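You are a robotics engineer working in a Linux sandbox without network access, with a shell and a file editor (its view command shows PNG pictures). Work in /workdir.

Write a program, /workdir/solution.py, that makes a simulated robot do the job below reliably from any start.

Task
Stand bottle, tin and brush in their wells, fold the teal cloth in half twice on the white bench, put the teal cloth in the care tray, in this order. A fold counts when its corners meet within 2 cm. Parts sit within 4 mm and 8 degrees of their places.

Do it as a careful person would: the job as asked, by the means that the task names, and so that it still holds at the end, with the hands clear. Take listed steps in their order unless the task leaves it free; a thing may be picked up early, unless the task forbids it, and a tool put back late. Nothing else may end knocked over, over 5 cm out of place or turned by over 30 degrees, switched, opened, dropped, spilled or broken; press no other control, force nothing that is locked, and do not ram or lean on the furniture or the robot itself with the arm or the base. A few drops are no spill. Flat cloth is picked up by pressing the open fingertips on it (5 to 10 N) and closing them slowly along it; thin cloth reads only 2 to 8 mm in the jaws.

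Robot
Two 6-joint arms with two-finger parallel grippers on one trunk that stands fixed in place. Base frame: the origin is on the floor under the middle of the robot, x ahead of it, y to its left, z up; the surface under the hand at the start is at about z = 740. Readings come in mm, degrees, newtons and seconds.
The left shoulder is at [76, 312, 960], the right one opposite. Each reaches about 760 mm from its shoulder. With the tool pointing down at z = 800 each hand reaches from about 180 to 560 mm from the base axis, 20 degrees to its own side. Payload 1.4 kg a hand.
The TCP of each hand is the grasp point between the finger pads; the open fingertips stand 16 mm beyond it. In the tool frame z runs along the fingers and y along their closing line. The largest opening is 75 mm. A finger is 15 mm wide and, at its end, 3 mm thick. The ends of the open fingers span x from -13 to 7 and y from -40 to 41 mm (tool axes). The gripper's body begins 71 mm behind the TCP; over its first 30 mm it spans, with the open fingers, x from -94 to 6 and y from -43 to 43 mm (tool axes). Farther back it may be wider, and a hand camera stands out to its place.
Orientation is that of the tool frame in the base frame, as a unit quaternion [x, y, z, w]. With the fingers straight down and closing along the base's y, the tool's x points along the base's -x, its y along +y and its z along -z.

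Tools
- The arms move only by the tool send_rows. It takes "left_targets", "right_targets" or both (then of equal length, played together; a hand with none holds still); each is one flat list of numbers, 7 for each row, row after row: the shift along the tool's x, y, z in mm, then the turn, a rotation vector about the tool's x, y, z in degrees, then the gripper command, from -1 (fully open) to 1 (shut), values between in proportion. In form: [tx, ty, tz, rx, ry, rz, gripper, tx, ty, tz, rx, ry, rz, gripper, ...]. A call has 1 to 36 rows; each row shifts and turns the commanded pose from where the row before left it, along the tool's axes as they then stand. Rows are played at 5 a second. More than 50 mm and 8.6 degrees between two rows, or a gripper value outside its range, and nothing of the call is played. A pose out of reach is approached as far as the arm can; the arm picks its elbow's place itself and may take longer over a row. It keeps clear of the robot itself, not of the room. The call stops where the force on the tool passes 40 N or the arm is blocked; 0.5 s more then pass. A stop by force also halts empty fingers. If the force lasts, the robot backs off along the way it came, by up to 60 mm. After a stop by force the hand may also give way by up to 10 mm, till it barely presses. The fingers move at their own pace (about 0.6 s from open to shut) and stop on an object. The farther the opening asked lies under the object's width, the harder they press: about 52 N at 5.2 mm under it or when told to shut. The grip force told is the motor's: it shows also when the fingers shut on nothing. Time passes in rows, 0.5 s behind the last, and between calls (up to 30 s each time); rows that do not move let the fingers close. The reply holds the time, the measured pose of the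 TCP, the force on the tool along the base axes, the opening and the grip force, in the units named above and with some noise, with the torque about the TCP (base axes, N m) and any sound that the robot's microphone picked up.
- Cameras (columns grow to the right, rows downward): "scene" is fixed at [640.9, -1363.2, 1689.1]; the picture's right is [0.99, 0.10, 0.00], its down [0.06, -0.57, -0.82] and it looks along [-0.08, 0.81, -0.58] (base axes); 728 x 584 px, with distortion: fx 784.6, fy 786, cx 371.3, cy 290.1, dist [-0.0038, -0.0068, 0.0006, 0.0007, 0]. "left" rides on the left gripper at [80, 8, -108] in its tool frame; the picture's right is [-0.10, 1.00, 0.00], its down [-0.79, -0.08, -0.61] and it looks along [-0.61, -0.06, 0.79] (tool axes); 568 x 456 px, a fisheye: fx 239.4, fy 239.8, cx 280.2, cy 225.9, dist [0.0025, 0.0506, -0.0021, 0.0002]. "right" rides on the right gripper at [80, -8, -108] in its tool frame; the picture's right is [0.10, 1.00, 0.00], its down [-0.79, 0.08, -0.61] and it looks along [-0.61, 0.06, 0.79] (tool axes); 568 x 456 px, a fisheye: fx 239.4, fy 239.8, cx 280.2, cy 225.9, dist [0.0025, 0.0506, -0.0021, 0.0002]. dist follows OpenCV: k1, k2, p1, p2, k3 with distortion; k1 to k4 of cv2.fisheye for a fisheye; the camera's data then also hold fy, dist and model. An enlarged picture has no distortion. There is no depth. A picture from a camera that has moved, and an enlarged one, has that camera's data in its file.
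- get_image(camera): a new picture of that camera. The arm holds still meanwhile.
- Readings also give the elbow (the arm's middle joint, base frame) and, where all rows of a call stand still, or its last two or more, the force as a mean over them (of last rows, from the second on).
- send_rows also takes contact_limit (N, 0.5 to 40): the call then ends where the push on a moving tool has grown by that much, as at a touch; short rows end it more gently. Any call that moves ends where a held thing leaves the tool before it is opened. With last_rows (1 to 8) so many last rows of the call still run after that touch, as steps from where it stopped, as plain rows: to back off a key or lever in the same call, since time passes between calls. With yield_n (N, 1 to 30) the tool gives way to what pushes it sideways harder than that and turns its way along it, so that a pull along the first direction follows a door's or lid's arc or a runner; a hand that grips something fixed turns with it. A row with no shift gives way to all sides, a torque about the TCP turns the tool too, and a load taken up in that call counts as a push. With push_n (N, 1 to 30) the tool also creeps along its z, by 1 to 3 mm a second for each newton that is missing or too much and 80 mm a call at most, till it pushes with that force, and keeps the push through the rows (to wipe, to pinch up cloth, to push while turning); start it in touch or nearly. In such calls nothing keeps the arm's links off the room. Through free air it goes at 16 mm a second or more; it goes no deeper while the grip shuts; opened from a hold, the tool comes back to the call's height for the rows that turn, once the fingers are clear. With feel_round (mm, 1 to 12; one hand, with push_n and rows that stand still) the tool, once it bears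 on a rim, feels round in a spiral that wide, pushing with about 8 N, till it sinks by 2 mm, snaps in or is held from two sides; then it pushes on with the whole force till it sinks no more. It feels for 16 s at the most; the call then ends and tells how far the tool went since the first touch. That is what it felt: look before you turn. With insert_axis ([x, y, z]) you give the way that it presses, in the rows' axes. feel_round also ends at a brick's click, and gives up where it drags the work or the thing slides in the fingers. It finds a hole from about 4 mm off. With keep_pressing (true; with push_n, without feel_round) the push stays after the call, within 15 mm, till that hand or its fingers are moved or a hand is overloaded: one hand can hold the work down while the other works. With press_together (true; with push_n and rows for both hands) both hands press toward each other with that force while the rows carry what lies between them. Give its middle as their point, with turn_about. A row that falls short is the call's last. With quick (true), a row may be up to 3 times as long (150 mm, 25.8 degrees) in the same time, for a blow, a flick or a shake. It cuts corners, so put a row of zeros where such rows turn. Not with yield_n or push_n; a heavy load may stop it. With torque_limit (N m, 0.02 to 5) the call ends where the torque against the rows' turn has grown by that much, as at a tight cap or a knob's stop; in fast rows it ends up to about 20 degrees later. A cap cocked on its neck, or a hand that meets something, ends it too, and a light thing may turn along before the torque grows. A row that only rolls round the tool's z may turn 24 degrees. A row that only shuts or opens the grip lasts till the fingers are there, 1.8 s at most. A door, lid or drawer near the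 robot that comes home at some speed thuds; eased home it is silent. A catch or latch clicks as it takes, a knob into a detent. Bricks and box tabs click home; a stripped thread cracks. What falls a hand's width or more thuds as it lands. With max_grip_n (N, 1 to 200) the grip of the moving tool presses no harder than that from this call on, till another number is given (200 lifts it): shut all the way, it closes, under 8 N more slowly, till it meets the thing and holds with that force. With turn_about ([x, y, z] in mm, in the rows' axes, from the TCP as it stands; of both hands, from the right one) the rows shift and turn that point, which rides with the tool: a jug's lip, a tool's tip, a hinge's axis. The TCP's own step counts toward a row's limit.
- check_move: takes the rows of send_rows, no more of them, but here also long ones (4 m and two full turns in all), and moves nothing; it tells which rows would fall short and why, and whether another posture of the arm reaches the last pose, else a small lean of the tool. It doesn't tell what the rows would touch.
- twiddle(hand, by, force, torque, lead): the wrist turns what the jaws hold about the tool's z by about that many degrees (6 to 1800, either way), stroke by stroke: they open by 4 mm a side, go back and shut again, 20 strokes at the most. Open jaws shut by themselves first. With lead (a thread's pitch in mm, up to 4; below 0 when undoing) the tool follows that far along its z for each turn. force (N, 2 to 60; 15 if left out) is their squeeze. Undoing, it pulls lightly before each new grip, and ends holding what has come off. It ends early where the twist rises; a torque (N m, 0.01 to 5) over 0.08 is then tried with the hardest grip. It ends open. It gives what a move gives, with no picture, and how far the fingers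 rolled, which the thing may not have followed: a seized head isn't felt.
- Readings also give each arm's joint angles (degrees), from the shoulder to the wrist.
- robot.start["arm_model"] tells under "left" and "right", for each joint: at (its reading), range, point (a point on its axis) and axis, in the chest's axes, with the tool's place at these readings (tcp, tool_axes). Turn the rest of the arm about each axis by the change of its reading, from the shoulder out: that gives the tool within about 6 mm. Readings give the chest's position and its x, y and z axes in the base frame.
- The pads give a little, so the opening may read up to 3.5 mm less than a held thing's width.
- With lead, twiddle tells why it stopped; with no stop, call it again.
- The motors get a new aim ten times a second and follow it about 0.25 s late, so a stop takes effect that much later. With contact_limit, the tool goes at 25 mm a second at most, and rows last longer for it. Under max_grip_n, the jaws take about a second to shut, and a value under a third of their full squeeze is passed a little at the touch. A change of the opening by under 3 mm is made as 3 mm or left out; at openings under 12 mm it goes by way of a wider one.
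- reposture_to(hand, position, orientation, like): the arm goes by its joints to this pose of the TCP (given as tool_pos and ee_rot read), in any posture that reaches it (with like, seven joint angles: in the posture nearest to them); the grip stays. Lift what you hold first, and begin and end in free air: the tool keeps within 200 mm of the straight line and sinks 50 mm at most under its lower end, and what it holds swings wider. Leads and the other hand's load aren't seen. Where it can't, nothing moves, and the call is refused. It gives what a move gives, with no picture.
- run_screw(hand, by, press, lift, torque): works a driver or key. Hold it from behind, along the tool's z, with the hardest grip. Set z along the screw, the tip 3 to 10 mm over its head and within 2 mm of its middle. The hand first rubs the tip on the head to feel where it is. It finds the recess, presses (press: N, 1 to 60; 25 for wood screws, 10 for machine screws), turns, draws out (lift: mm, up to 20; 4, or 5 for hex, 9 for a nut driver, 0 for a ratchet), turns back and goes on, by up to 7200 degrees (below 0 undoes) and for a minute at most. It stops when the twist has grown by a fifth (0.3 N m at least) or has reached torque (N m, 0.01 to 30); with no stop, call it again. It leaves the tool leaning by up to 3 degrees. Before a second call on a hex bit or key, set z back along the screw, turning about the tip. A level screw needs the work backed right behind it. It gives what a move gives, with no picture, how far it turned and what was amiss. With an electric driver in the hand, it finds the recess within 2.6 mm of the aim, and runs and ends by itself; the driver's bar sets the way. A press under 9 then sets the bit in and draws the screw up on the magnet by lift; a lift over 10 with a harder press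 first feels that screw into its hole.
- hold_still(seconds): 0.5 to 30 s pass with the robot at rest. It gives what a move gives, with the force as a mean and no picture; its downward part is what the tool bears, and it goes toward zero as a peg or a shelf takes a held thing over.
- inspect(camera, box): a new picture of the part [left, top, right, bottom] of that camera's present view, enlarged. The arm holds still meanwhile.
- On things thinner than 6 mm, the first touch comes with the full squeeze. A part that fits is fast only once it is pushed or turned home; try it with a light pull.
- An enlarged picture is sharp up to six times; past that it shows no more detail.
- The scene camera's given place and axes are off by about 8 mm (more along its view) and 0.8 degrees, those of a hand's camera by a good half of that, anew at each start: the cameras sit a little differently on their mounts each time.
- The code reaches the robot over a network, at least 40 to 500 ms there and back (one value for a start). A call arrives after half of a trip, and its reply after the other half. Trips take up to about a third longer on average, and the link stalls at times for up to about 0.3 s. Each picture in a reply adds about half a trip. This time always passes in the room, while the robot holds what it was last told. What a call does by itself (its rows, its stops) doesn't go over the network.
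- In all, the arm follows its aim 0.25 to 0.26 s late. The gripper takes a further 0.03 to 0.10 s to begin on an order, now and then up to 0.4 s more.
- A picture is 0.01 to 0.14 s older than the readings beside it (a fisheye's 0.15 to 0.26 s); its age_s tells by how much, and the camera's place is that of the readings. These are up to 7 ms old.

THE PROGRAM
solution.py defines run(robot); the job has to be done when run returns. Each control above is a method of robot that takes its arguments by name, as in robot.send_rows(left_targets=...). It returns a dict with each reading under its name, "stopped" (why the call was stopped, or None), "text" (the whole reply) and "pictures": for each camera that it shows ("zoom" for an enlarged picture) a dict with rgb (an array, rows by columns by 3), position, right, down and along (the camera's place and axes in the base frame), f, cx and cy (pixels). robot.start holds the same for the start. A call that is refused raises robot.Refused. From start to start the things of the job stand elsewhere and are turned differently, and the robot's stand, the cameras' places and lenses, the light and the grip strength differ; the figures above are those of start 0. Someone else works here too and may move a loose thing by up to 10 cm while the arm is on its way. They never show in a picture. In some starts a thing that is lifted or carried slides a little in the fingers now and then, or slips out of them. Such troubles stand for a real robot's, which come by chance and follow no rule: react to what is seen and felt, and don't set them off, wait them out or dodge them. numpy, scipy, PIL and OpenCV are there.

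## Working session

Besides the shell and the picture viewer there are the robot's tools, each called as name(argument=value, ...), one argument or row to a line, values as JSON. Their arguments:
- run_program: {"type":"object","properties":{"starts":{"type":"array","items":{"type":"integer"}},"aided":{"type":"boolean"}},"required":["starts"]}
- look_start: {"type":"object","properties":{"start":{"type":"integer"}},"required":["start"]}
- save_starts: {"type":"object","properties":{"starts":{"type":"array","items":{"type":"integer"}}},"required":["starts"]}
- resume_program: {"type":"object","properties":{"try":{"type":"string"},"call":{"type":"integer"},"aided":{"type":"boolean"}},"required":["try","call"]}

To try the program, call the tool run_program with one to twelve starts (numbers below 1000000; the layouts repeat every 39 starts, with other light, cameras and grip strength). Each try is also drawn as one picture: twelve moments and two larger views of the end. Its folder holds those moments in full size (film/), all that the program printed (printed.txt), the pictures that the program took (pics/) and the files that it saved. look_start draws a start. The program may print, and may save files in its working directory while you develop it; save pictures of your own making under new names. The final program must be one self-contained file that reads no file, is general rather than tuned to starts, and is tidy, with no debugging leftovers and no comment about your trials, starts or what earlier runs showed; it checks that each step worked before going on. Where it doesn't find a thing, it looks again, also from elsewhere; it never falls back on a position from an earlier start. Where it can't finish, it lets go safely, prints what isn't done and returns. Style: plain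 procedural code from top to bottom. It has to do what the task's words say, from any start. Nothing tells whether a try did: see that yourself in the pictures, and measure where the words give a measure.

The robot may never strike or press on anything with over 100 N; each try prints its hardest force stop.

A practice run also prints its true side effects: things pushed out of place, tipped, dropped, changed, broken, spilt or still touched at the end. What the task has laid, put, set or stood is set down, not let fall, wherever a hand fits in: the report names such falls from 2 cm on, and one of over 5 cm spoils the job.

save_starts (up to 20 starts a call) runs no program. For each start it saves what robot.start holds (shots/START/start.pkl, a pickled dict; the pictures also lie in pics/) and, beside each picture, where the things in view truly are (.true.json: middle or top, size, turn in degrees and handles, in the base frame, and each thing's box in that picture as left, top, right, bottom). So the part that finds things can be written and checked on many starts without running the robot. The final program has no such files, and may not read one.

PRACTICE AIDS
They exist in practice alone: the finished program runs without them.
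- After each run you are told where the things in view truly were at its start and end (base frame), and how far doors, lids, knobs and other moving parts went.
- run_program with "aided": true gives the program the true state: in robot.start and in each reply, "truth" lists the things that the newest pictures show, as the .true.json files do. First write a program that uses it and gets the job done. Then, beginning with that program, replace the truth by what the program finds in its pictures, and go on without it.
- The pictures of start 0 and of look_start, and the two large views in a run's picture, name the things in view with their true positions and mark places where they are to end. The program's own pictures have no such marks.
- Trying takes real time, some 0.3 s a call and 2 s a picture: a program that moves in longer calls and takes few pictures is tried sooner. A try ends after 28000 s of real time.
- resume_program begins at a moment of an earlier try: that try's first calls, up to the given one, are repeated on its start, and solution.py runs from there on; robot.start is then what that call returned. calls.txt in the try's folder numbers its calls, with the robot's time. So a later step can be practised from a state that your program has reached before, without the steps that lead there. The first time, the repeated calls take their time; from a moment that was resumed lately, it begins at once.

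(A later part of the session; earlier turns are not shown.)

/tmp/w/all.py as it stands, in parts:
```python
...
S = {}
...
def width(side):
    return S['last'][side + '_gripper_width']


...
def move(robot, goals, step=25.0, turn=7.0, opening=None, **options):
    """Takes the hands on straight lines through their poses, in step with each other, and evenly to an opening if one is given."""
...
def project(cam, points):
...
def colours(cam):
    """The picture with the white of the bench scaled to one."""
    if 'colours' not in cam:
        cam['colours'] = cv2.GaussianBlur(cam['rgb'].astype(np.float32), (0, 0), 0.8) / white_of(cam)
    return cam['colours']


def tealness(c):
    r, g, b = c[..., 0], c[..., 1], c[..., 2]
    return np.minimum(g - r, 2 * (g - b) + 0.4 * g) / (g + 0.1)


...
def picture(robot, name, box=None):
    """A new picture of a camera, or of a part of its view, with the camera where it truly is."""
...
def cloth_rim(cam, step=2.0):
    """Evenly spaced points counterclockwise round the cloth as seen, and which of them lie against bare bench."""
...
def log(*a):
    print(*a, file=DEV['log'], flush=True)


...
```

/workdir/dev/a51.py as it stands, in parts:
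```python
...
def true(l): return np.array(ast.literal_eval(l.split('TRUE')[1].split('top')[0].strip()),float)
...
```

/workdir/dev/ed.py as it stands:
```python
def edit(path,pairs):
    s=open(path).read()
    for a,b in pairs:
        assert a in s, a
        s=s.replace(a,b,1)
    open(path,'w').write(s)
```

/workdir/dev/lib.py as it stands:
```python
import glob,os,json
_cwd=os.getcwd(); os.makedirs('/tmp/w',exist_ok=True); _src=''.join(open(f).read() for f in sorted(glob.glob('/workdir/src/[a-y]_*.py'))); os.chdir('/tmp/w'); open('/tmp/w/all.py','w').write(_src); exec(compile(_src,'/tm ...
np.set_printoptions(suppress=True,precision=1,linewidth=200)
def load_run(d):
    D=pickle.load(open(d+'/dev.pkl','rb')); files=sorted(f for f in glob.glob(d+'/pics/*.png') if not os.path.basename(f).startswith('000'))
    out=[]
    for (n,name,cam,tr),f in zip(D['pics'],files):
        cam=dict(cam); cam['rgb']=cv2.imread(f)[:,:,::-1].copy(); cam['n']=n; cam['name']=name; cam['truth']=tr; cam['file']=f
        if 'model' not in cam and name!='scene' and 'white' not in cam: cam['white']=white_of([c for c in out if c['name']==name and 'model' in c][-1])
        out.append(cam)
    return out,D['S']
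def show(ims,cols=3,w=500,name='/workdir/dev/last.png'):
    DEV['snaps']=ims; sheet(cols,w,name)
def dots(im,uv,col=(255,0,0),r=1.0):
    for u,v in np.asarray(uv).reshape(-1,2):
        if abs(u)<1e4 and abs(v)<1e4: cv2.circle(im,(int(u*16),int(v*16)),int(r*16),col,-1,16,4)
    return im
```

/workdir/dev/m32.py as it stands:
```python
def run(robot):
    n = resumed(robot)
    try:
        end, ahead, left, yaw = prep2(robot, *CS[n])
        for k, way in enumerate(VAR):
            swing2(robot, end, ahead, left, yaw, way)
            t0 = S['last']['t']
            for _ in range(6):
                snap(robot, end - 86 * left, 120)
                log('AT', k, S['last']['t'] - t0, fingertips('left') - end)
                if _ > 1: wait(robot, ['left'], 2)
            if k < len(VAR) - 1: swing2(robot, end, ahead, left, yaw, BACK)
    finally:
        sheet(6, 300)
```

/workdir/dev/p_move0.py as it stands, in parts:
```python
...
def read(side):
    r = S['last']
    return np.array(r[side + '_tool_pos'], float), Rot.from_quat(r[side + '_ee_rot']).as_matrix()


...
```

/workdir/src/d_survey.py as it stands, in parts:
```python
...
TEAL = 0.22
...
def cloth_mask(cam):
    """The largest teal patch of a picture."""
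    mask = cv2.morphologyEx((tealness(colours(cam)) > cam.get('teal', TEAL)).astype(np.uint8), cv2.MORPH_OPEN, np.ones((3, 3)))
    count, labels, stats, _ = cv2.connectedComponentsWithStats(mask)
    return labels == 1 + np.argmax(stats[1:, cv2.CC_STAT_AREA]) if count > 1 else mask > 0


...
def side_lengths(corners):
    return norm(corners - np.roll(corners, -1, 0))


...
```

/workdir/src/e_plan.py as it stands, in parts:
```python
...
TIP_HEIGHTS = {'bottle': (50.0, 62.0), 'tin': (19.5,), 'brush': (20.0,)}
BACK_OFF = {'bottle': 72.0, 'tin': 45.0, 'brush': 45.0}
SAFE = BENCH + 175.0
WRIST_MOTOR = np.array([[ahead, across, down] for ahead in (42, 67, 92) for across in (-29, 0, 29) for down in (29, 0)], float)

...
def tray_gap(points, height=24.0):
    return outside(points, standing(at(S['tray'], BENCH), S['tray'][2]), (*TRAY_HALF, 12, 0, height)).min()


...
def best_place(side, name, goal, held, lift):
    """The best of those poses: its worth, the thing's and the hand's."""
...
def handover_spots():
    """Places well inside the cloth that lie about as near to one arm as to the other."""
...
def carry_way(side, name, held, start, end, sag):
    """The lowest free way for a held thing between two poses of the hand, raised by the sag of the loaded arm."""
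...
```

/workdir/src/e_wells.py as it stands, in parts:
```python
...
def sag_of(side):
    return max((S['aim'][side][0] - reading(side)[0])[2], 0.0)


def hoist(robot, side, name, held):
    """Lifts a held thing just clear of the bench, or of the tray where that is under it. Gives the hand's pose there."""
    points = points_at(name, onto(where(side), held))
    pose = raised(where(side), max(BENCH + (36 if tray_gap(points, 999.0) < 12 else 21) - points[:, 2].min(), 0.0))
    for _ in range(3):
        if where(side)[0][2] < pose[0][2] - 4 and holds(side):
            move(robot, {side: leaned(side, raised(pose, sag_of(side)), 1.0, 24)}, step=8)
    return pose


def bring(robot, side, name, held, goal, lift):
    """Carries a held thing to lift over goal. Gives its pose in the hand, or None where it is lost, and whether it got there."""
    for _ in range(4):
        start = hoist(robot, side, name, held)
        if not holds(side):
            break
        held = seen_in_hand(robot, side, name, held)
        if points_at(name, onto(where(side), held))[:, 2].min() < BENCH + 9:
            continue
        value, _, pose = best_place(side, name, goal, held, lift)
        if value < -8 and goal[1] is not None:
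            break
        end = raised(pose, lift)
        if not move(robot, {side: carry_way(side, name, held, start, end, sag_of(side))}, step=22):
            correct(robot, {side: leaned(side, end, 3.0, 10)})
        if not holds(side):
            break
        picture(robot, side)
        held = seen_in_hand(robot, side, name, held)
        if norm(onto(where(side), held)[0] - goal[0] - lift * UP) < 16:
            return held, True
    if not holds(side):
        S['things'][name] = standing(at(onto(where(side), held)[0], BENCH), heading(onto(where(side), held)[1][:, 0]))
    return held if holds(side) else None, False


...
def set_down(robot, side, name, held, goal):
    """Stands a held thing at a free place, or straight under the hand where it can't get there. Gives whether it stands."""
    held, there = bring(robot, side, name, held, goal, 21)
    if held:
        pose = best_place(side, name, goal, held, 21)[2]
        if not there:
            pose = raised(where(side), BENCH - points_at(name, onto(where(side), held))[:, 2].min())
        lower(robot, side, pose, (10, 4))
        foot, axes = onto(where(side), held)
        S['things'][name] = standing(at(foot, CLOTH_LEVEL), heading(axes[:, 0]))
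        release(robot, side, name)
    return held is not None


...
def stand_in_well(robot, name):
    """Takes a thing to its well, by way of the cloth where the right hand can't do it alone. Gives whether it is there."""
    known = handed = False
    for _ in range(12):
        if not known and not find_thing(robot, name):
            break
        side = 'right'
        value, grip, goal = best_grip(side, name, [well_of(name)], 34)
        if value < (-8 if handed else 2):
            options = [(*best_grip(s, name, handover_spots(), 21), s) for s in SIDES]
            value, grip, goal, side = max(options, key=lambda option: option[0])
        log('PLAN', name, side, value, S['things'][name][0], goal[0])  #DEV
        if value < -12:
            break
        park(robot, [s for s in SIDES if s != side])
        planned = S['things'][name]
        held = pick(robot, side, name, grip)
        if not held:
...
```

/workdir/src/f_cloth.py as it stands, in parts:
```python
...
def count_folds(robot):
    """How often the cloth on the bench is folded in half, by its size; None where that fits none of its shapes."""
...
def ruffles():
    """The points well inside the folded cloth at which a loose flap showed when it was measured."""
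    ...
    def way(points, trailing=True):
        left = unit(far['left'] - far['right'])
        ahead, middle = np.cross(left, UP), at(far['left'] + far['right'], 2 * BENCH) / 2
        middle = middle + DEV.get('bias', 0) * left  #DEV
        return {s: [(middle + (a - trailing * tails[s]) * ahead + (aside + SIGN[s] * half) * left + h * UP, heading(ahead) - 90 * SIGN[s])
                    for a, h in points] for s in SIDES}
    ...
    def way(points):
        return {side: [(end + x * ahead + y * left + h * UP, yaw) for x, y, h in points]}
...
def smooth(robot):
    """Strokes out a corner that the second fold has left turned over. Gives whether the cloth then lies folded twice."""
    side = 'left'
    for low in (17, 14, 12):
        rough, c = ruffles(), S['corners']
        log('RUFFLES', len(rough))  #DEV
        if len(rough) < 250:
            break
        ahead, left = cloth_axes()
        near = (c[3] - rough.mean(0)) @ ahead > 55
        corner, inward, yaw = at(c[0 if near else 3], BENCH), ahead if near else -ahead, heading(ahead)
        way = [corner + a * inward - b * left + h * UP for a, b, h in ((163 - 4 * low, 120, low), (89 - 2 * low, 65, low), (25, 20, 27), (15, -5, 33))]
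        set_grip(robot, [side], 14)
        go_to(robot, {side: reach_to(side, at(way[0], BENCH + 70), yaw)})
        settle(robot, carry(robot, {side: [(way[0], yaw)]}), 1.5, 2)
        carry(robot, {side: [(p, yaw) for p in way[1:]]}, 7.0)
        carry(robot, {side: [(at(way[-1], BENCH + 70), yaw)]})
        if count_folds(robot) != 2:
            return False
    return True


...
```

```bash
cd /workdir && python3 - <<'E'
import sys; sys.path.insert(0,'dev')
from ed import edit
edit('src/e_plan.py',[("BACK_OFF = {'bottle': 72.0, 'tin': 45.0, 'brush': 45.0}\n","BACK_OFF = {'bottle': 72.0, 'tin': 45.0, 'brush': 45.0}\nCLEAR = {'bottle': 31.0, 'tin': 21.0, 'brush': 21.0}\n")])
edit('src/e_wells.py',[
("(36 if tray_gap(points, 999.0) < 12 else 21)","(36 if tray_gap(points, 999.0) < 12 else CLEAR[name])"),
("""def bring(robot, side, name, held, goal, lift):""",'''def bear(robot, side, way):
    """Takes a loaded hand through poses, two at a time. Gives whether it got there with the jaws as wide as before."""
    opening = width(side)
    for k in range(0, len(way), 2):
        if move(robot, {side: way[k:k + 2]}, step=22) or abs(width(side) - opening) > 1.2:
            return False
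    return True


def bring(robot, side, name, held, goal, lift):'''),
("""    for _ in range(4):
        start = hoist(""","""    for _ in range(6):
        start = hoist("""),
("""        if not move(robot, {side: carry_way(side, name, held, start, end, sag_of(side))}, step=22):
""","""        if bear(robot, side, carry_way(side, name, held, start, end, sag_of(side))):
"""),
("bring(robot, side, name, held, goal, 21)","bring(robot, side, name, held, goal, CLEAR[name])"),
("best_place(side, name, goal, held, 21)[2]","best_place(side, name, goal, held, CLEAR[name])[2]"),
("handover_spots(), 21)","handover_spots(), CLEAR[name])"),
])
E
grep -n -E "measured|TRUE|RUFFLES|LIFT|PINCH|SCENE|release|dragged2" runs/062_start0/log.txt | cut -c1-220 | tail -30
```

```text
329:   TRUE [[342, 163, 741], [342, -180, 741], [684, -186, 741], [683, 157, 741]] top 742.0 open 1.0 d03 341 d12 342 d01 343 d23 343 d02 489 d13 479
333:measured 0 [[342, 162], [342, -179], [684, -185], [683, 155]] [342.  341.4 341.4 341. ]
334:   TRUE [[342, 163, 741], [342, -180, 741], [684, -186, 741], [683, 157, 741]] top 742.0 open 1.0 d03 341 d12 342 d01 343 d23 343 d02 489 d13 479
352:measured 0 [[345, 305], [346, -35], [686, -40], [683, 301]] [341.8 339.4 342.1 338.6]
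353:   TRUE [[346, 308, 741], [347, -36, 741], [686, -40, 741], [685, 304, 741]] top 742.0 open 1.0 d03 339 d12 339 d01 344 d23 344 d02 487 d13 479
382:PINCH [(2.4, 52.1, 2.3), (2.0, 51.7, 1.9)] [np.float64(37.6), np.float64(37.2)]
395:   TRUE [[227, 301, 863], [225, -37, 861], [474, -46, 741], [472, 297, 741]] top 879.0 open 0.81 d03 275 d12 277 d01 338 d23 343 d02 444 d13 432
404:   TRUE [[401, 288, 791], [406, -47, 787], [479, -47, 741], [462, 297, 741]] top 807.0 open 0.54 d03 79 d12 86 d01 335 d23 344 d02 348 d13 352
410:release [array([428.8, 281.8, 749.4]), array([450.4, -40.8, 748.1])] [2.4, 2.0]
416:   TRUE [[466, 290, 754], [472, -47, 755], [482, -48, 741], [460, 295, 741]] top 762.0 open 0.52 d03 15 d12 17 d01 337 d23 344 d02 339 d13 342
441:measured 0 [[299, 286], [314, -60], [482, -48], [466, 291]] [347.  168.8 340.7 166.7]
442:   TRUE [[468, 290, 750], [474, -47, 752], [482, -48, 741], [460, 295, 741]] top 762.0 open 0.52 d03 13 d12 14 d01 337 d23 344 d02 338 d13 342
459:PINCH [(4.4, 52.4, 4.3)] [np.float64(30.6)]
467:LIFT 99 4.2
470:dragged2 [489.6 206.1 741.5] (array([390.7, 191.4, 741.5]), array([ 0.1, -1. , -0. ])) [471.4 185.1 740. ]
471:   TRUE [[481, 200, 750], [459, -21, 848], [460, -36, 807], [473, 205, 741]] top 848.0 open 0.36 d03 13 d12 44 d01 243 d23 250 d02 244 d13 250
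472:SCENE [476.6 198.1 749. ] 80.38972424983898
476:release [400.5 157.  752.6] 4.4
482:   TRUE [[484, 202, 742], [475, 209, 742], [478, 198, 749], [473, 205, 741]] top 780.0 open 0.27 d03 11 d12 13 d01 11 d23 12 d02 10 d13 5
501:measured 2 [[313, 221], [315, 80], [485, 85], [482, 252]] [141.  170.5 166.6 171.4]
502:   TRUE [[484, 202, 742], [475, 209, 742], [478, 198, 746], [472, 205, 741]] top 780.0 open 0.27 d03 12 d12 12 d01 11 d23 10 d02 8 d13 5
```

```bash
cd /workdir && cat > dev/a54.py <<'E'
exec(open('/workdir/dev/lib.py').read())
import sys
ims=[]
for d,n in (('062_start0',350),('058_start113',141),('058_start74',130)):
    cams,S_=load_run('runs/'+d); S.update(S_)
    cam=[c for c in cams if c['n']==n][0]
    rim,ok=cloth_rim(cam)
    im=cam['rgb'].copy(); dots(im,project(cam,rim[ok]),(0,255,0),1.2); dots(im,project(cam,rim[~ok]),(255,0,0),1.2)
    ims+= [cam['rgb'],im]
    print(d,cam['rgb'].shape,cv2.minAreaRect(rim[:, :2].astype(np.float32)))
show(ims,2,600)
E
python3 dev/a54.py
```

```text
062_start0 (581, 728, 3) ((399.81048583984375, 168.86419677734375), (172.310791015625, 173.58416748046875), 1.8579540252685547)
058_start113 (581, 728, 3) ((388.3509826660156, 243.71029663085938), (160.9066925048828, 191.55279541015625), 85.72601318359375)
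058_start74 (581, 728, 3) ((389.1864929199219, 237.2498779296875), (176.5355987548828, 221.1752166748047), 3.910536766052246)
```

View /workdir/dev/last.png

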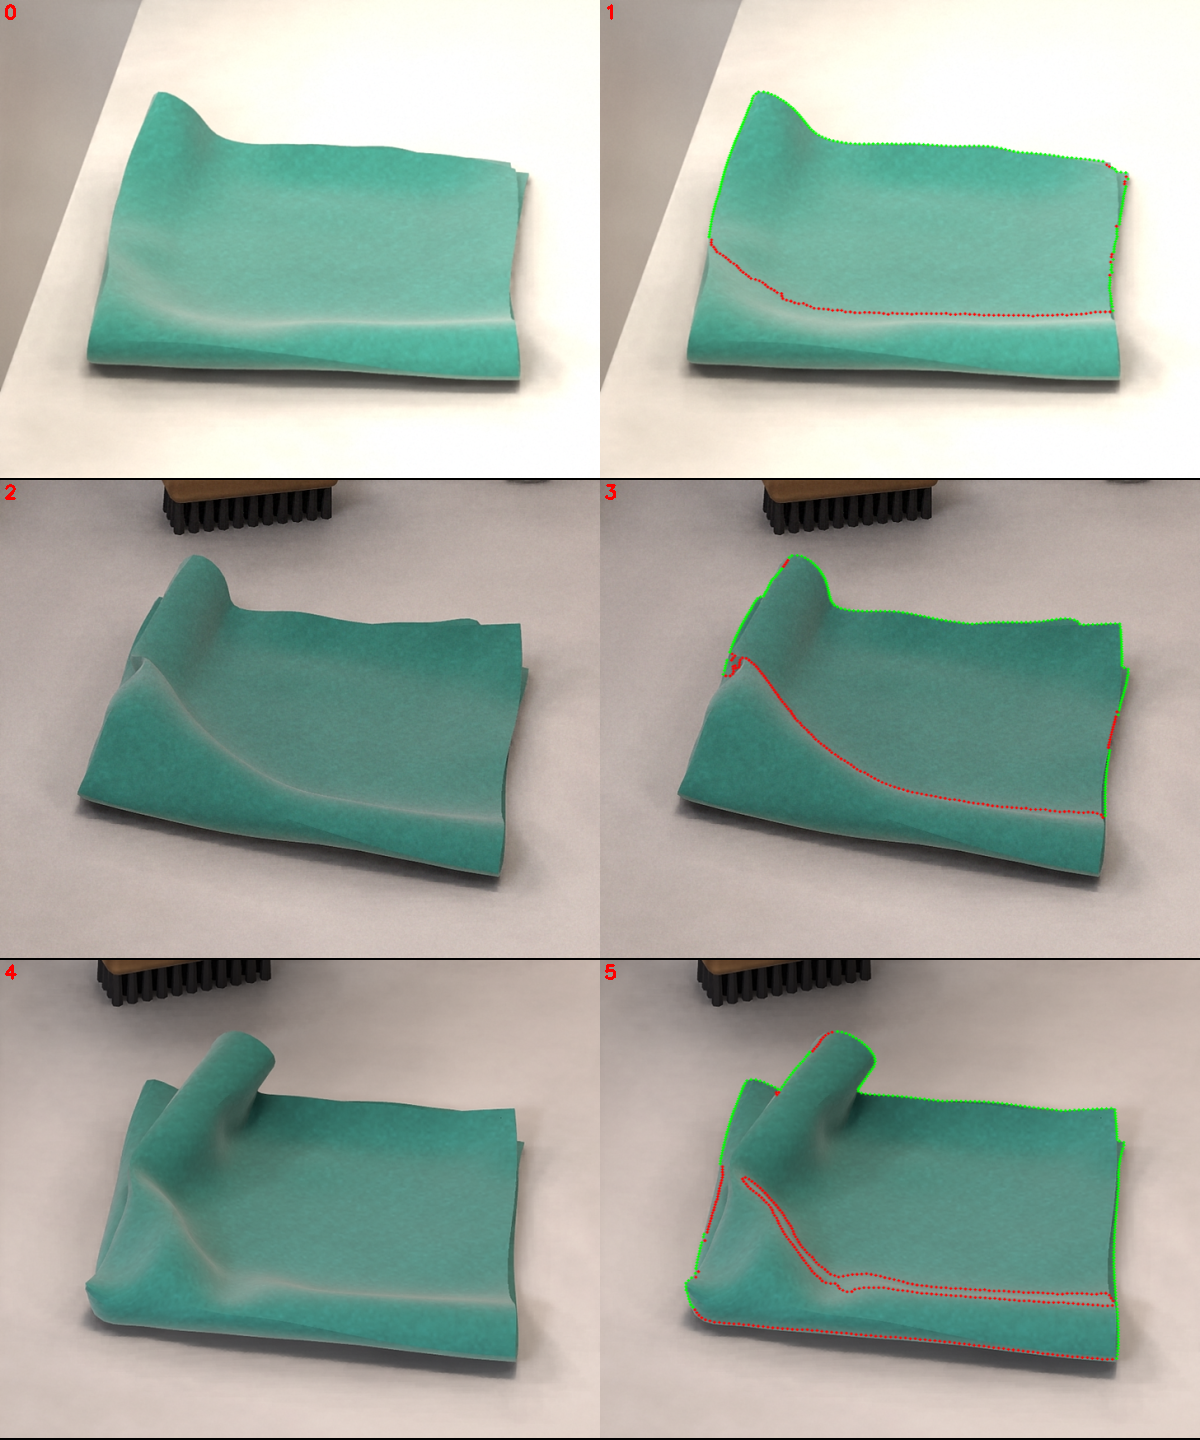

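```bash
cd /workdir && python3 - <<'E'
import sys; sys.path.insert(0,'dev')
from ed import edit
edit('src/d_survey.py',[('''    """The largest teal patch of a picture."""
    mask = cv2.morphologyEx((tealness(colours(cam)) > cam.get('teal', TEAL)).astype(np.uint8), cv2.MORPH_OPEN, np.ones((3, 3)))
''','''    """The largest teal patch of a picture, with the pale sheen on its creases."""
    mask = cv2.morphologyEx((tealness(colours(cam)) > cam.get('teal', TEAL)).astype(np.uint8), cv2.MORPH_OPEN, np.ones((3, 3)))
    size = 2 * int(cam['f'] / 260) + 1
    mask = cv2.morphologyEx(mask, cv2.MORPH_CLOSE, np.ones((size, size)))
''')])
E
cat > dev/a55.py <<'E'
# re-measure all 'measured' pictures offline
exec(open('/workdir/dev/lib.py').read())
import sys,re
from multiprocessing import Pool
def one(d):
    global spot_cloth
    out=[]
    try: cams,S_=load_run(d)
    except Exception as e: return []
    S.clear(); S.update(S_)
    L=open(d+'/log.txt').read().split('\n'); n=None
    for i,l in enumerate(L):
        m=re.match(r'  #(\d+) picture',l)
        if m: n=int(m.group(1))
        if l.startswith('measured'):
            old=np.array(re.findall(r'[\d.]+',l.split(']] ')[1]),float)
            cam=[c for c in cams if c['n']==n][0]
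            for k in ('colours',): cam.pop(k,None)
            spot_cloth=lambda robot,rank: cam
            f=count_folds(None); new=side_lengths(S['corners'])
            ru=[x for x in L[i:i+40] if x.startswith('RUFFLES')]
            if old.max()<260: out.append(f"{d[5:]} #{n} f{f} old{old.astype(int)} new{new.astype(int)} ruffles {ru[0][8:] if ru else '-'} -> {len(ruffles())}")
            elif f is None or np.abs(old-new).max()>2: out.append(f"{d[5:]} #{n} f{f} old{old.astype(int)} new{new.astype(int)} !!")
    return out
ds=[d for r in sys.argv[1:] for d in sorted(glob.glob(f'runs/{r}_*'))]
with Pool(8) as p:
    for o in p.map(one,ds):
        for l in o: print(l)
E
python3 dev/a55.py 058 060 061 062
```

```text
058_start100 #115 f2 old[175 172 168 161] new[175 172 168 161] ruffles 1033 -> 1935
058_start100 #126 f2 old[174 171 167 162] new[174 171 167 162] ruffles 0 -> 0
058_start109 #118 f2 old[182 171 172 167] new[182 171 172 167] ruffles 1296 -> 1596
058_start109 #128 f2 old[184 174 174 162] new[184 174 174 162] ruffles 0 -> 0
058_start113 #130 f2 old[165 174 187 162] new[158 174 189 164] ruffles 537 -> 1982
058_start113 #141 f2 old[112 183 162 163] new[150 175 191 164] ruffles 0 -> 13
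058_start113 #149 f2 old[163 174 191 161] new[160 174 191 163] ruffles 0 -> 20
058_start22 #143 f2 old[180 173 177 152] new[180 173 177 152] ruffles 0 -> 0
058_start31 #116 f2 old[188 174 171 159] new[188 174 171 159] ruffles 0 -> 0
058_start35 #132 f2 old[169 172 169 165] new[169 172 169 165] ruffles 788 -> 1356
058_start35 #142 f2 old[192 171 168 162] new[192 171 168 162] ruffles 0 -> 0
058_start48 #132 f2 old[185 171 165 158] new[185 171 165 158] ruffles 5 -> 5
058_start61 #118 f2 old[189 173 173 160] new[189 172 173 159] ruffles 0 -> 0
058_start70 #117 f2 old[170 171 164 164] new[171 171 163 164] ruffles 1564 -> 1748
058_start70 #128 f2 old[204 171 164 161] new[204 171 164 161] ruffles 0 -> 0
058_start74 #130 f2 old[176 173 178 142] new[177 173 179 142] ruffles 169 -> 221
058_start87 #130 f2 old[196 168 168 166] new[196 168 168 166] ruffles 0 -> 0
058_start9 #129 f2 old[189 174 178 164] new[190 174 179 164] ruffles 0 -> 0
062_start0 #350 f2 old[141 170 166 171] new[180 174 204 169] ruffles - -> 0
062_start10 #374 f2 old[159 174 170 167] new[159 174 170 167] ruffles 0 -> 246
062_start2 #336 f2 old[193 174 167 164] new[193 174 167 164] ruffles 0 -> 0
062_start25 #346 f2 old[186 170 165 171] new[186 169 165 172] ruffles 0 -> 0
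062_start27 #341 f2 old[162 172 166 167] new[162 172 166 167] ruffles 531 -> 727
062_start27 #352 f2 old[188 172 165 169] new[188 172 165 169] ruffles 0 -> 11
062_start3 #329 f2 old[166 175 173 163] new[166 175 172 163] ruffles 15 -> 13
062_start30 #334 f2 old[171 177 165 170] new[171 177 164 170] ruffles 1494 -> 1884
062_start30 #345 f2 old[202 177 165 168] new[202 177 165 168] ruffles 0 -> 0
062_start33 #337 f2 old[179 171 171 164] new[180 170 171 164] ruffles 1059 -> 1108
062_start33 #348 f2 old[187 171 172 161] new[187 172 172 161] ruffles 0 -> 0
062_start34 #345 f2 old[201 177 170 173] new[201 177 170 173] ruffles 0 -> 0
062_start37 #267 fNone old[274 338 299 324] new[250 338 308 328] !!
062_start4 #331 f2 old[179 174 156 166] new[179 174 159 166] ruffles 1209 -> 1985
062_start4 #343 f2 old[201 177 160 165] new[201 177 161 165] ruffles 402 -> 794
062_start4 #352 f2 old[204 177 160 168] new[204 177 162 168] ruffles 210 -> 719
062_start8 #341 f2 old[198 171 166 165] new[197 172 166 165] ruffles 0 -> 1
```

```bash
cd /workdir && cat > dev/a56.py <<'E'
exec(open('/workdir/dev/lib.py').read())
import sys
ims=[]
for a in sys.argv[1:]:
    d,n=a.split(':'); n=int(n)
    cams,S_=load_run('runs/'+d); S.clear(); S.update(S_)
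    cam=[c for c in cams if c['n']==n][0]; cam.pop('colours',None)
    spot_cloth=lambda robot,rank: cam
    count_folds(None); r=ruffles()
    im=cam['rgb'].copy(); dots(im,project(cam,r),(255,0,0),.6); dots(im,project(cam,S['corners']),(0,0,255),3)
    ims+= [im]
show(ims,3,440)
E
python3 dev/a56.py 062_start10:374 062_start4:331 062_start4:343 062_start4:352 058_start74:130 062_start27:341 058_start113:130 058_start113:141 062_start3:329
```

```text
(no output)
```

View /workdir/dev/last.png

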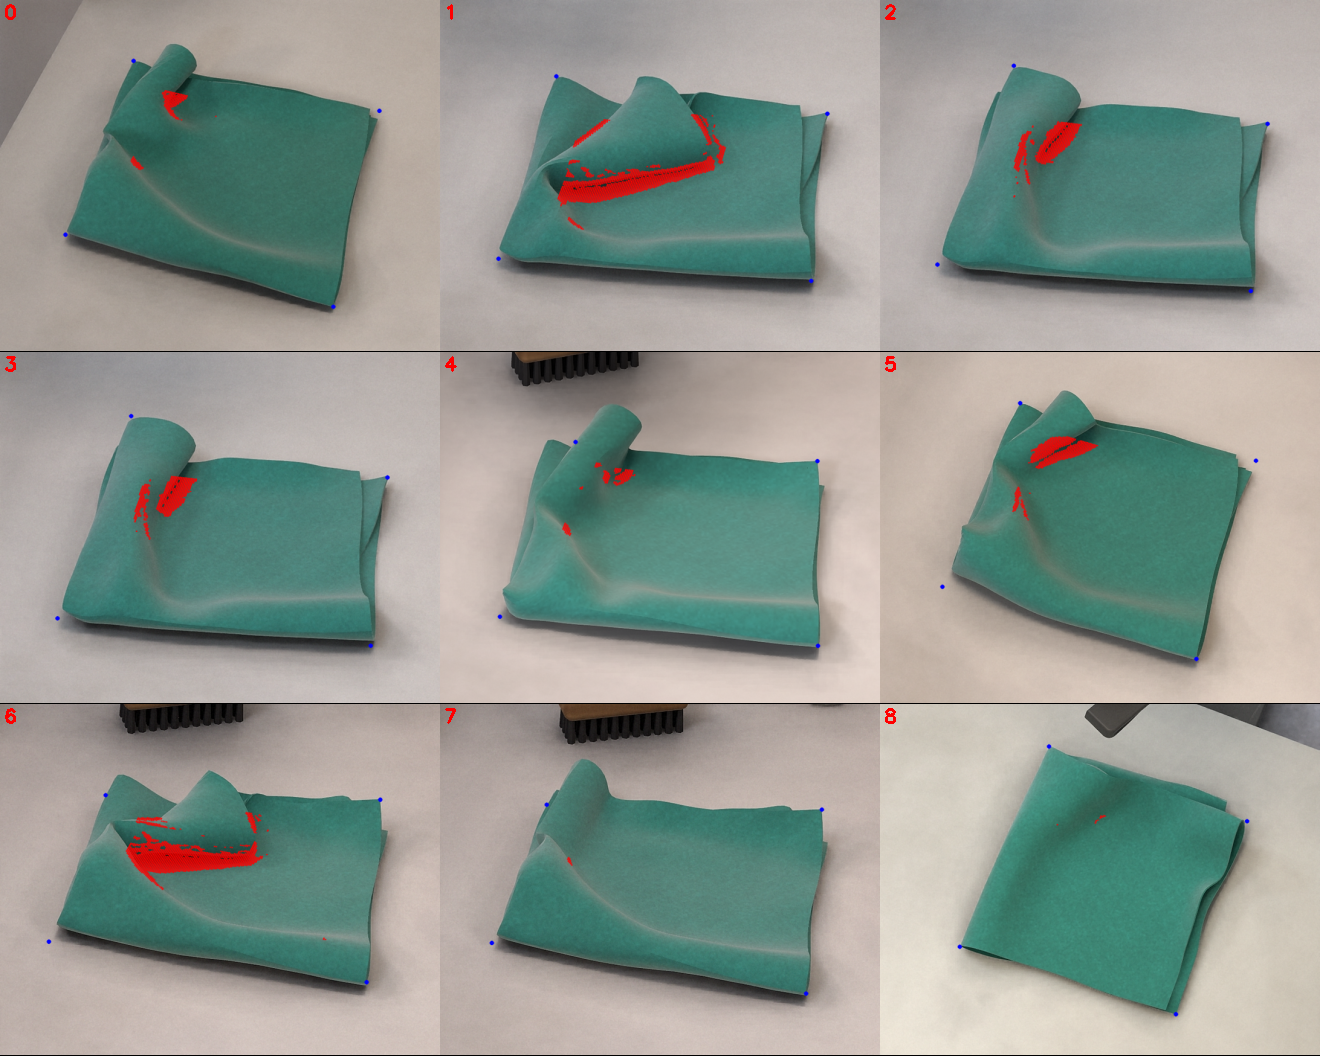

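```bash
cd /workdir && sed -i 's/if len(rough) < 250:/if len(rough) < 450:/' src/f_cloth.py && for s in 3 4 27; do echo == $s; grep -E "measured|TRUE|RUFFLES|LIFT|PINCH|SCENE|release|dragged2|landed|pressed|^edge" runs/062_start$s/log.txt | cut -c1-200 | tail -22 | head -19; done; python3 dev/a51.py 062; cat dev/a51.py
```

```text
== 3
   TRUE [[227, 307, 863], [224, -32, 861], [470, -42, 741], [472, 302, 741]] top 878.0 open 0.79 d03 274 d12 274 d01 339 d23 344 d02 443 d13 432
   TRUE [[401, 295, 790], [401, -41, 791], [474, -42, 741], [464, 301, 741]] top 807.0 open 0.53 d03 80 d12 88 d01 336 d23 343 d02 349 d13 351
release [array([432.4, 284.8, 748.5]), array([445.4, -36.5, 748.5])] [2.8, 2.8]
   TRUE [[466, 296, 754], [474, -39, 755], [480, -43, 741], [462, 301, 741]] top 761.0 open 0.52 d03 14 d12 16 d01 335 d23 344 d02 339 d13 341
measured 0 [[299, 284], [311, -55], [480, -43], [466, 301]] [340.8 169.2 344.4 167.2]
   TRUE [[468, 296, 750], [476, -40, 751], [480, -44, 741], [461, 301, 741]] top 761.0 open 0.52 d03 12 d12 11 d01 335 d23 345 d02 339 d13 341
edge [ 0.1 -2.   0. ]
pressed [(array([1.9, 0.6, 1.1]), array([-0. , -0.4,  0.1]))]
PINCH [(4.3, 57.9, 4.4)] [np.float64(29.6)]
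LIFT 62 4.4
dragged2 [474.6 301.2 741.5] (array([396.8, 287.8, 741.5]), array([ 0.1, -1. , -0. ])) [466.7 291.  740. ]
   TRUE [[466, 292, 751], [469, 72, 827], [458, 61, 799], [460, 297, 741]] top 845.0 open 0.35 d03 13 d12 32 d01 233 d23 243 d02 236 d13 241
SCENE [462.7 293.5 749. ] 69.955604136883
landed [  6.5 -36.4  16.8]
release [398.3 251.7 753.4] 4.7
   TRUE [[469, 293, 742], [472, 299, 743], [475, 290, 753], [459, 296, 741]] top 777.0 open 0.27 d03 10 d12 14 d01 7 d23 21 d02 13 d13 13
measured 0 [[308, 295], [307, 129], [483, 125], [472, 298]] [166.  175.6 173.  163.8]
   TRUE [[469, 293, 742], [473, 299, 743], [474, 291, 751], [459, 296, 741]] top 777.0 open 0.27 d03 10 d12 11 d01 7 d23 19 d02 10 d13 14
RUFFLES 15
== 4
edge [ 0.3 -4.8  0. ]
pressed [(array([1.5, 0.9, 3.3]), array([-0.1, -0.1,  0. ]))]
PINCH [(4.3, 50.4, 4.1)] [np.float64(30.3)]
LIFT 51 4.1
dragged2 [472.3 287.9 741.5] (array([392.9, 275.8, 741.5]), array([ 0.1, -1. , -0. ])) [461.6 281.7 740. ]
   TRUE [[465, 281, 751], [455, 71, 815], [461, 75, 807], [462, 285, 741]] top 844.0 open 0.37 d03 11 d12 11 d01 220 d23 220 d02 213 d13 227
SCENE [460.3 280.7 749. ] 68.91711377197154
landed [  5.6 -34.8  15.1]
release [396.6 239.3 752.9] 4.3
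   TRUE [[466, 280, 749], [445, 290, 746], [450, 284, 751], [462, 285, 741]] top 778.0 open 0.27 d03 10 d12 9 d01 23 d23 16 d02 17 d13 18
measured 1 [[298, 296], [305, 117], [479, 130], [464, 286]] [179.7 174.7 156.6 166.7]
   TRUE [[466, 280, 749], [445, 290, 744], [449, 284, 749], [462, 285, 741]] top 778.0 open 0.27 d03 10 d12 9 d01 24 d23 15 d02 17 d13 18
RUFFLES 1209
measured 2 [[301, 321], [301, 119], [479, 128], [464, 288]] [201.2 177.3 160.7 165.5]
   TRUE [[466, 281, 749], [446, 291, 742], [448, 285, 746], [461, 285, 741]] top 775.0 open 0.27 d03 10 d12 7 d01 23 d23 14 d02 19 d13 16
RUFFLES 402
measured 2 [[299, 324], [301, 119], [479, 129], [464, 288]] [204.9 177.4 160.3 168.5]
   TRUE [[466, 281, 749], [446, 291, 742], [448, 285, 747], [461, 285, 741]] top 775.0 open 0.27 d03 10 d12 8 d01 23 d23 14 d02 19 d13 16
RUFFLES 210
== 27
   TRUE [[460, 288, 754], [471, -47, 755], [482, -51, 741], [461, 292, 741]] top 760.0 open 0.53 d03 14 d12 18 d01 335 d23 344 d02 340 d13 339
measured 0 [[295, 292], [312, -63], [482, -51], [460, 294]] [356.9 170.4 346.7 165.5]
   TRUE [[463, 288, 751], [474, -48, 752], [482, -51, 741], [461, 292, 741]] top 760.0 open 0.53 d03 11 d12 14 d01 336 d23 344 d02 340 d13 340
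edge [ 0.1 -2.2  0. ]
pressed [(array([1.1, 1.1, 1.4]), array([ 0. , -0.1, -0.2]))]
PINCH [(4.0, 57.9, 4.1)] [np.float64(32.6)]
LIFT 93 4.1
dragged2 [486.4 211.4 741.5] (array([390.3, 197. , 741.5]), array([ 0.1, -1. , -0. ])) [466.2 185.1 740. ]
   TRUE [[477, 201, 750], [448, -3, 847], [464, -31, 805], [475, 205, 741]] top 847.0 open 0.38 d03 10 d12 53 d01 228 d23 245 d02 239 d13 235
SCENE [473.6 202.9 749. ] 75.13651641862555
landed [  5.2 -34.6  15.7]
release [401.2 162.8 751.9] 4.3
   TRUE [[479, 201, 746], [459, 212, 746], [470, 201, 767], [474, 205, 741]] top 782.0 open 0.25 d03 8 d12 26 d01 23 d23 27 d02 23 d13 17
measured 1 [[311, 204], [321, 42], [493, 47], [479, 212]] [162.6 172.7 166.2 167.4]
   TRUE [[480, 201, 743], [465, 212, 743], [468, 206, 747], [474, 205, 741]] top 786.0 open 0.25 d03 7 d12 8 d01 19 d23 9 d02 14 d13 12
RUFFLES 531
measured 1 [[309, 230], [321, 41], [493, 48], [478, 212]] [188.6 172.  165.5 169.8]
   TRUE [[480, 201, 743], [465, 212, 743], [469, 206, 746], [474, 205, 741]] top 782.0 open 0.26 d03 7 d12 8 d01 19 d23 7 d02 12 d13 12
RUFFLES 0
062_0    pred-c3 [ -1.6 -19.9] hand-c3 [ 3.6 -6.9] moved [-1.  0.] rel-c3 [-71.5 -48.   11.6] c0 [12. -3.  1.] c1 [3. 4. 1.] c2 [ 6. -7.  5.]
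062_2    pred-c3 [ -2.1 -19.2] hand-c3 [0.4 0.5] moved [ 2. -2.] rel-c3 [-78.  -38.7  10.6] c0 [ 7. -4.  1.] c1 [-4. 11.  0.] c2 [2. 3. 8.]
062_3    pred-c3 [ 6.7 -6. ] hand-c3 [ 2.7 -3.5] moved [-1. -1.] rel-c3 [-60.7 -44.3  12.4] c0 [10. -3.  1.] c1 [14.  3.  2.] c2 [15. -5. 10.]
062_4    pred-c3 [-0.4 -3.3] hand-c3 [-1.7 -4.3] moved [0. 0.] rel-c3 [-65.4 -45.7  11.9] c0 [ 4. -5.  8.] c1 [-17.   5.   3.] c2 [-13.  -1.   8.]
062_8    pred-c3 [  4.8 -22.4] hand-c3 [ 3.4 -2.1] moved [ 0. -1.] rel-c3 [-68.  -43.7   9.6] c0 [10. -3.  1.] c1 [6. 6. 1.] c2 [ 5. -4.  5.]
062_10   pred-c3 [  0.2 -22.4] hand-c3 [-1.8 -2.2] moved [ 0. -1.] rel-c3 [-75.9 -44.6  10.3] c0 [ 5. -2.  1.] c1 [-2.  4.  1.] c2 [-1. -1.  4.]
062_25   pred-c3 [ -4.  -20.9] hand-c3 [ 2.8 -3.9] moved [0. 0.] rel-c3 [-69.4 -42.6  11.4] c0 [10. -4.  1.] c1 [-2.  6.  1.] c2 [ 4. -1. 11.]
062_27   pred-c3 [ -8.8 -19.9] hand-c3 [-1.4 -2.1] moved [-1.  0.] rel-c3 [-72.8 -42.2  10.9] c0 [ 6. -4.  2.] c1 [-9.  7.  2.] c2 [-6.  1.  6.]
062_30   pred-c3 [ -1.7 -22.4] hand-c3 [-0.4 -1.2] moved [-1.  1.] rel-c3 [-74.3 -42.7  11.2] c0 [ 7. -3.  0.] c1 [0. 5. 1.] c2 [ 1. -3.  6.]
062_33   pred-c3 [ -4.3 -19.9] hand-c3 [-2.6 -0.6] moved [0. 0.] rel-c3 [-77.7 -43.   10.8] c0 [4. 1. 2.] c1 [0. 4. 2.] c2 [-1. -3.  8.]
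062_34   pred-c3 [  4.5 -26.5] hand-c3 [ 2.9 -4.5] moved [0. 0.] rel-c3 [-67.4 -48.7  10.2] c0 [ 7. -3.  0.] c1 [7. 3. 1.] c2 [ 8. -5.  7.]
import glob,re,sys,ast,numpy as np
np.set_printoptions(suppress=True,precision=1,linewidth=220)
def true(l): return np.array(ast.literal_eval(l.split('TRUE')[1].split('top')[0].strip()),float)
vecs=lambda s:[np.array(a.replace(',',' ').split(),float) for a in re.findall(r'\[([-\d. ,]+)\]',s)]
for d in sorted(sum([glob.glob(f'/workdir/runs/{r}_start*') for r in sys.argv[1:]],[]),key=lambda d:(int(d.split('start')[1])%39,int(d.split('start')[1]))):
    L=open(d+'/log.txt').read().replace('np.float64','').split('\n')
    s=next((k for k,l in enumerate(L) if l.startswith('SCENE')),None)
    if s is None: continue
    i=[k for k in range(s) if L[k].startswith('dragged2')][-1]
    pred=vecs(L[i])[-1]; hand=vecs(L[s])[-1]; t=true(L[i+1])
    j=next(k for k in range(i,len(L)) if L[k].startswith('measured')); e=true(L[j+1])
    r=next(k for k in range(i,len(L)) if L[k].startswith('release')); rel=vecs(L[r])[0]
    print(d.split('/')[-1].replace('start','').ljust(8),'pred-c3',(pred-t[3])[:2],'hand-c3',(hand-t[3])[:2],'moved',(e[3]-t[3])[:2],'rel-c3',rel-e[3],'c0',e[0]-e[3],'c1',e[1]-e[3],'c2',e[2]-e[3])
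```

```bash
cd /workdir && python3 dev/a51.py 055 056 057 058 | cut -c1-170; grep -h "^survey" runs/03[5-9]_*/log.txt runs/062*/log.txt | awk '{print $(NF-6), $(NF-5), $(NF-4)}' | head -0; python3 - <<'E'
import glob,json
out=[]
for n in range(39):
    f=glob.glob(f'/workdir/shots/{n}/pics/*scene*.true.json')+glob.glob(f'/workdir/shots/{n}/*scene*.true.json')
    t=json.load(open(f[0])); t=t if isinstance(t,list) else t.get('things',t)
    for x in t:
        if 'tray' in x['name']:
            out.append((n,x.get('centre',x.get('top')),x.get('turn',x.get('yaw')))); break
for o in sorted(out,key=lambda o:o[1][1]): print(o,end='; ')
E
```

```text
056_9    pred-c3 [1.1 1.1] hand-c3 [5.7 1.1] moved [0. 1.] rel-c3 [-71.7 -45.3  10.8] c0 [ 7. -4.  0.] c1 [-2.  1.  1.] c2 [ 2. -6. 15.]
058_9    pred-c3 [4.9 3.1] hand-c3 [ 0.3 -3.2] moved [-1.  0.] rel-c3 [-73.7 -46.6  10.7] c0 [ 8. -3.  0.] c1 [-2.  2.  2.] c2 [ 4. -6. 13.]
056_48   pred-c3 [ 7.1 -1.4] hand-c3 [10.2 -3.3] moved [0. 0.] rel-c3 [-70.1 -48.9   9.9] c0 [10. -4.  1.] c1 [6. 0. 1.] c2 [ 7. -9.  8.]
058_48   pred-c3 [5.4 3.9] hand-c3 [ 1.2 -2.8] moved [ 0. -1.] rel-c3 [-72.8 -43.3  10.1] c0 [ 8. -2.  0.] c1 [1. 7. 0.] c2 [ 8. -2. 10.]
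056_87   pred-c3 [3.2 2.9] hand-c3 [ 7.5 -0.7] moved [0. 0.] rel-c3 [-72.3 -48.1  10.9] c0 [ 7. -3.  1.] c1 [-12.  -1.   2.] c2 [  3. -10.  23.]
058_87   pred-c3 [8.5 0.3] hand-c3 [ 5.7 -3.1] moved [0. 1.] rel-c3 [-68.1 -48.1  10.6] c0 [12. -3.  1.] c1 [13. -5.  3.] c2 [ 12. -12.   8.]
056_22   pred-c3 [  7.3 -25. ] hand-c3 [ 8.8 -3.9] moved [ 2. -3.] rel-c3 [-99.  -46.3  10.3] c0 [ 8. -4.  3.] c1 [-27.  13.   0.] c2 [-29.  10.  11.]
058_22   pred-c3 [  8.7 -28. ] hand-c3 [ 4.1 -6. ] moved [-1.  0.] rel-c3 [-72.8 -45.2  10.1] c0 [ 9. -2.  2.] c1 [10.  0.  9.] c2 [ 6. -6. 16.]
056_61   pred-c3 [1.5 1.3] hand-c3 [ 8.3 -1.7] moved [0. 0.] rel-c3 [-66.8 -49.3  11.5] c0 [ 7. -2.  0.] c1 [-12.   0.   3.] c2 [ 1. -9. 25.]
058_61   pred-c3 [5. 0.] hand-c3 [ 1.4 -3.5] moved [0. 0.] rel-c3 [-64.4 -49.1  10.8] c0 [ 9. -2.  0.] c1 [3. 6. 4.] c2 [ 7. -5. 16.]
056_100  pred-c3 [ 4.4 -7.2] hand-c3 [ 8.1 -2.9] moved [0. 0.] rel-c3 [-71.1 -47.9  10.6] c0 [ 8. -3.  1.] c1 [4. 1. 1.] c2 [ 7. -6.  6.]
058_100  pred-c3 [ 2.5 -5.2] hand-c3 [-0.5 -2.3] moved [-1.  0.] rel-c3 [-75.2 -43.7  12.2] c0 [ 6. -3.  1.] c1 [-2.  6.  1.] c2 [ 1. -1. 10.]
056_31   pred-c3 [0.5 1.2] hand-c3 [6.6 1.9] moved [-1.  0.] rel-c3 [-76.1 -44.9  10.2] c0 [ 7. -3.  1.] c1 [-1.  7.  1.] c2 [ 4. -1. 12.]
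058_31   pred-c3 [0.7 1.7] hand-c3 [-0.3 -0.1] moved [ 2. -2.] rel-c3 [-79.2 -40.4   9.9] c0 [ 6. -2.  1.] c1 [-3. 11.  0.] c2 [ 1.  3. 12.]
056_70   pred-c3 [0.2 2.5] hand-c3 [7.3 2.4] moved [0. 1.] rel-c3 [-72.1 -45.8  10.6] c0 [ 7. -2.  0.] c1 [2. 4. 2.] c2 [ 7. -4. 14.]
058_70   pred-c3 [2.8 2.7] hand-c3 [ 1.6 -1.9] moved [-1.  0.] rel-c3 [-73.8 -42.6  10.5] c0 [ 7. -3.  0.] c1 [3. 7. 0.] c2 [5. 0. 6.]
056_109  pred-c3 [0.9 5.4] hand-c3 [8.5 2.7] moved [-1.  0.] rel-c3 [-74.9 -43.9  10. ] c0 [ 7. -1.  1.] c1 [-13.   2.   3.] c2 [ 1. -9. 24.]
058_109  pred-c3 [2.8 5.9] hand-c3 [-0.1 -0.2] moved [-1.  0.] rel-c3 [-73.4 -43.5   9.7] c0 [5. 0. 1.] c1 [1. 3. 2.] c2 [ 3. -2.  9.]
056_35   pred-c3 [  4.4 -12.7] hand-c3 [10.9  0.5] moved [0. 0.] rel-c3 [-59.9 -47.1  12.6] c0 [ 8. -4.  0.] c1 [2. 3. 6.] c2 [ 8. -8. 20.]
058_35   pred-c3 [  1.2 -13.9] hand-c3 [-2.  -0.2] moved [-1.  1.] rel-c3 [-66.3 -44.6  11.8] c0 [ 1. -4.  1.] c1 [-1.  6.  2.] c2 [ 4. -3. 11.]
056_74   pred-c3 [ 0.7 -6.1] hand-c3 [4.2 1. ] moved [-1.  0.] rel-c3 [-67.7 -42.7  11.2] c0 [ 6. -4.  1.] c1 [-1.  4.  1.] c2 [ 2. -5. 17.]
058_74   pred-c3 [ 1.5 -8.1] hand-c3 [-1.5 -2.3] moved [0. 0.] rel-c3 [-68.  -44.8  11.6] c0 [ 4. -4.  1.] c1 [-4.  4.  1.] c2 [-1. -6. 19.]
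056_113  pred-c3 [  2.1 -15.7] hand-c3 [8.3 1. ] moved [0. 0.] rel-c3 [-68.6 -47.2  10.4] c0 [ 7. -3.  1.] c1 [ 7. -4.  3.] c2 [  9. -11.  14.]
058_113  pred-c3 [  2.7 -12.7] hand-c3 [-0.2 -3.9] moved [-1.  0.] rel-c3 [-72.3 -47.6  10.7] c0 [ 6. -5.  1.] c1 [-14.   0.   2.] c2 [ 0. -9. 25.]
(5, [461.0, -375.0, 744.0], -90.0); (12, [361.0, -375.0, 744.0], -90.0); (14, [361.0, -375.0, 744.0], -90.0); (28, [411.0, -375.0, 744.0], -90.0); (36, [461.0, -375.0, 744.0], -90.0); (0, [461.0, -325.0, 744.0], -90.0); (1, [311.0, -325.0, 744.0], -90.0); (6, [411.0, -325.0, 744.0], -90.0); (11, [461.0, -325.0, 744.0], -90.0); (13, [361.0, -325.0, 744.0], -90.0); (15, [361.0, -325.0, 744.0], -90.0); (16, [361.0, -325.0, 744.0], -90.0); (18, [461.0, -325.0, 744.0], -90.0); (21, [461.0, -325.0, 744.0], -90.0); (23, [361.0, -325.0, 744.0], -90.0); (25, [361.0, -325.0, 744.0], -90.0); (27, [361.0, -325.0, 744.0], -90.0); (33, [461.0, -325.0, 744.0], -90.0); (37, [411.0, -325.0, 744.0], -90.0); (38, [411.0, -325.0, 744.0], -90.0); (2, [411.0, -275.0, 744.0], -90.0); (7, [461.0, -275.0, 744.0], -90.0); (8, [361.0, -275.0, 744.0], -90.0); (10, [411.0, -275.0, 744.0], -90.0); (20, [461.0, -275.0, 744.0], -90.0); (26, [511.0, -275.0, 744.0], -90.0); (29, [411.0, -275.0, 744.0], -90.0); (30, [411.0, -275.0, 744.0], -90.0); (3, [411.0, -225.0, 744.0], -90.0); (4, [361.0, -225.0, 744.0], -90.0); (17, [361.0, -225.0, 744.0], -90.0); (19, [361.0, -225.0, 744.0], -90.0); (22, [361.0, -225.0, 744.0], -90.0); (34, [361.0, -225.0, 744.0], -90.0); (35, [311.0, -225.0, 744.0], -90.0); (9, [411.0, -175.0, 744.0], -90.0); (24, [461.0, -175.0, 744.0], -90.0); (31, [361.0, -175.0, 744.0], -90.0); (32, [461.0, -175.0, 744.0], -90.0); awk: cmd. line:1: (FILENAME=- FNR=2) fatal: attempt to access field -5
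```

```bash
cd /workdir && cat > dev/a57.py <<'E'
# pictures of fold 2 from the pinch on
exec(open('/workdir/dev/lib.py').read())
import sys,re
ims=[]
for d in sys.argv[1:]:
    cams,S_=load_run('runs/'+d)
    L=open('runs/'+d+'/log.txt').read().split('\n')
    k=[i for i,l in enumerate(L) if l.startswith('LIFT')][0]
    ns=[int(re.match(r'  #(\d+)',l).group(1)) for l in L[k-1:] if ' picture ' in l][:5]
    ims+=[[c for c in cams if c['n']==n][0]['rgb'] for n in ns]
show(ims,5,380)
E
python3 dev/a57.py 062_start4 062_start3 062_start27 062_start30 062_start34
```

```text
(no output)
```

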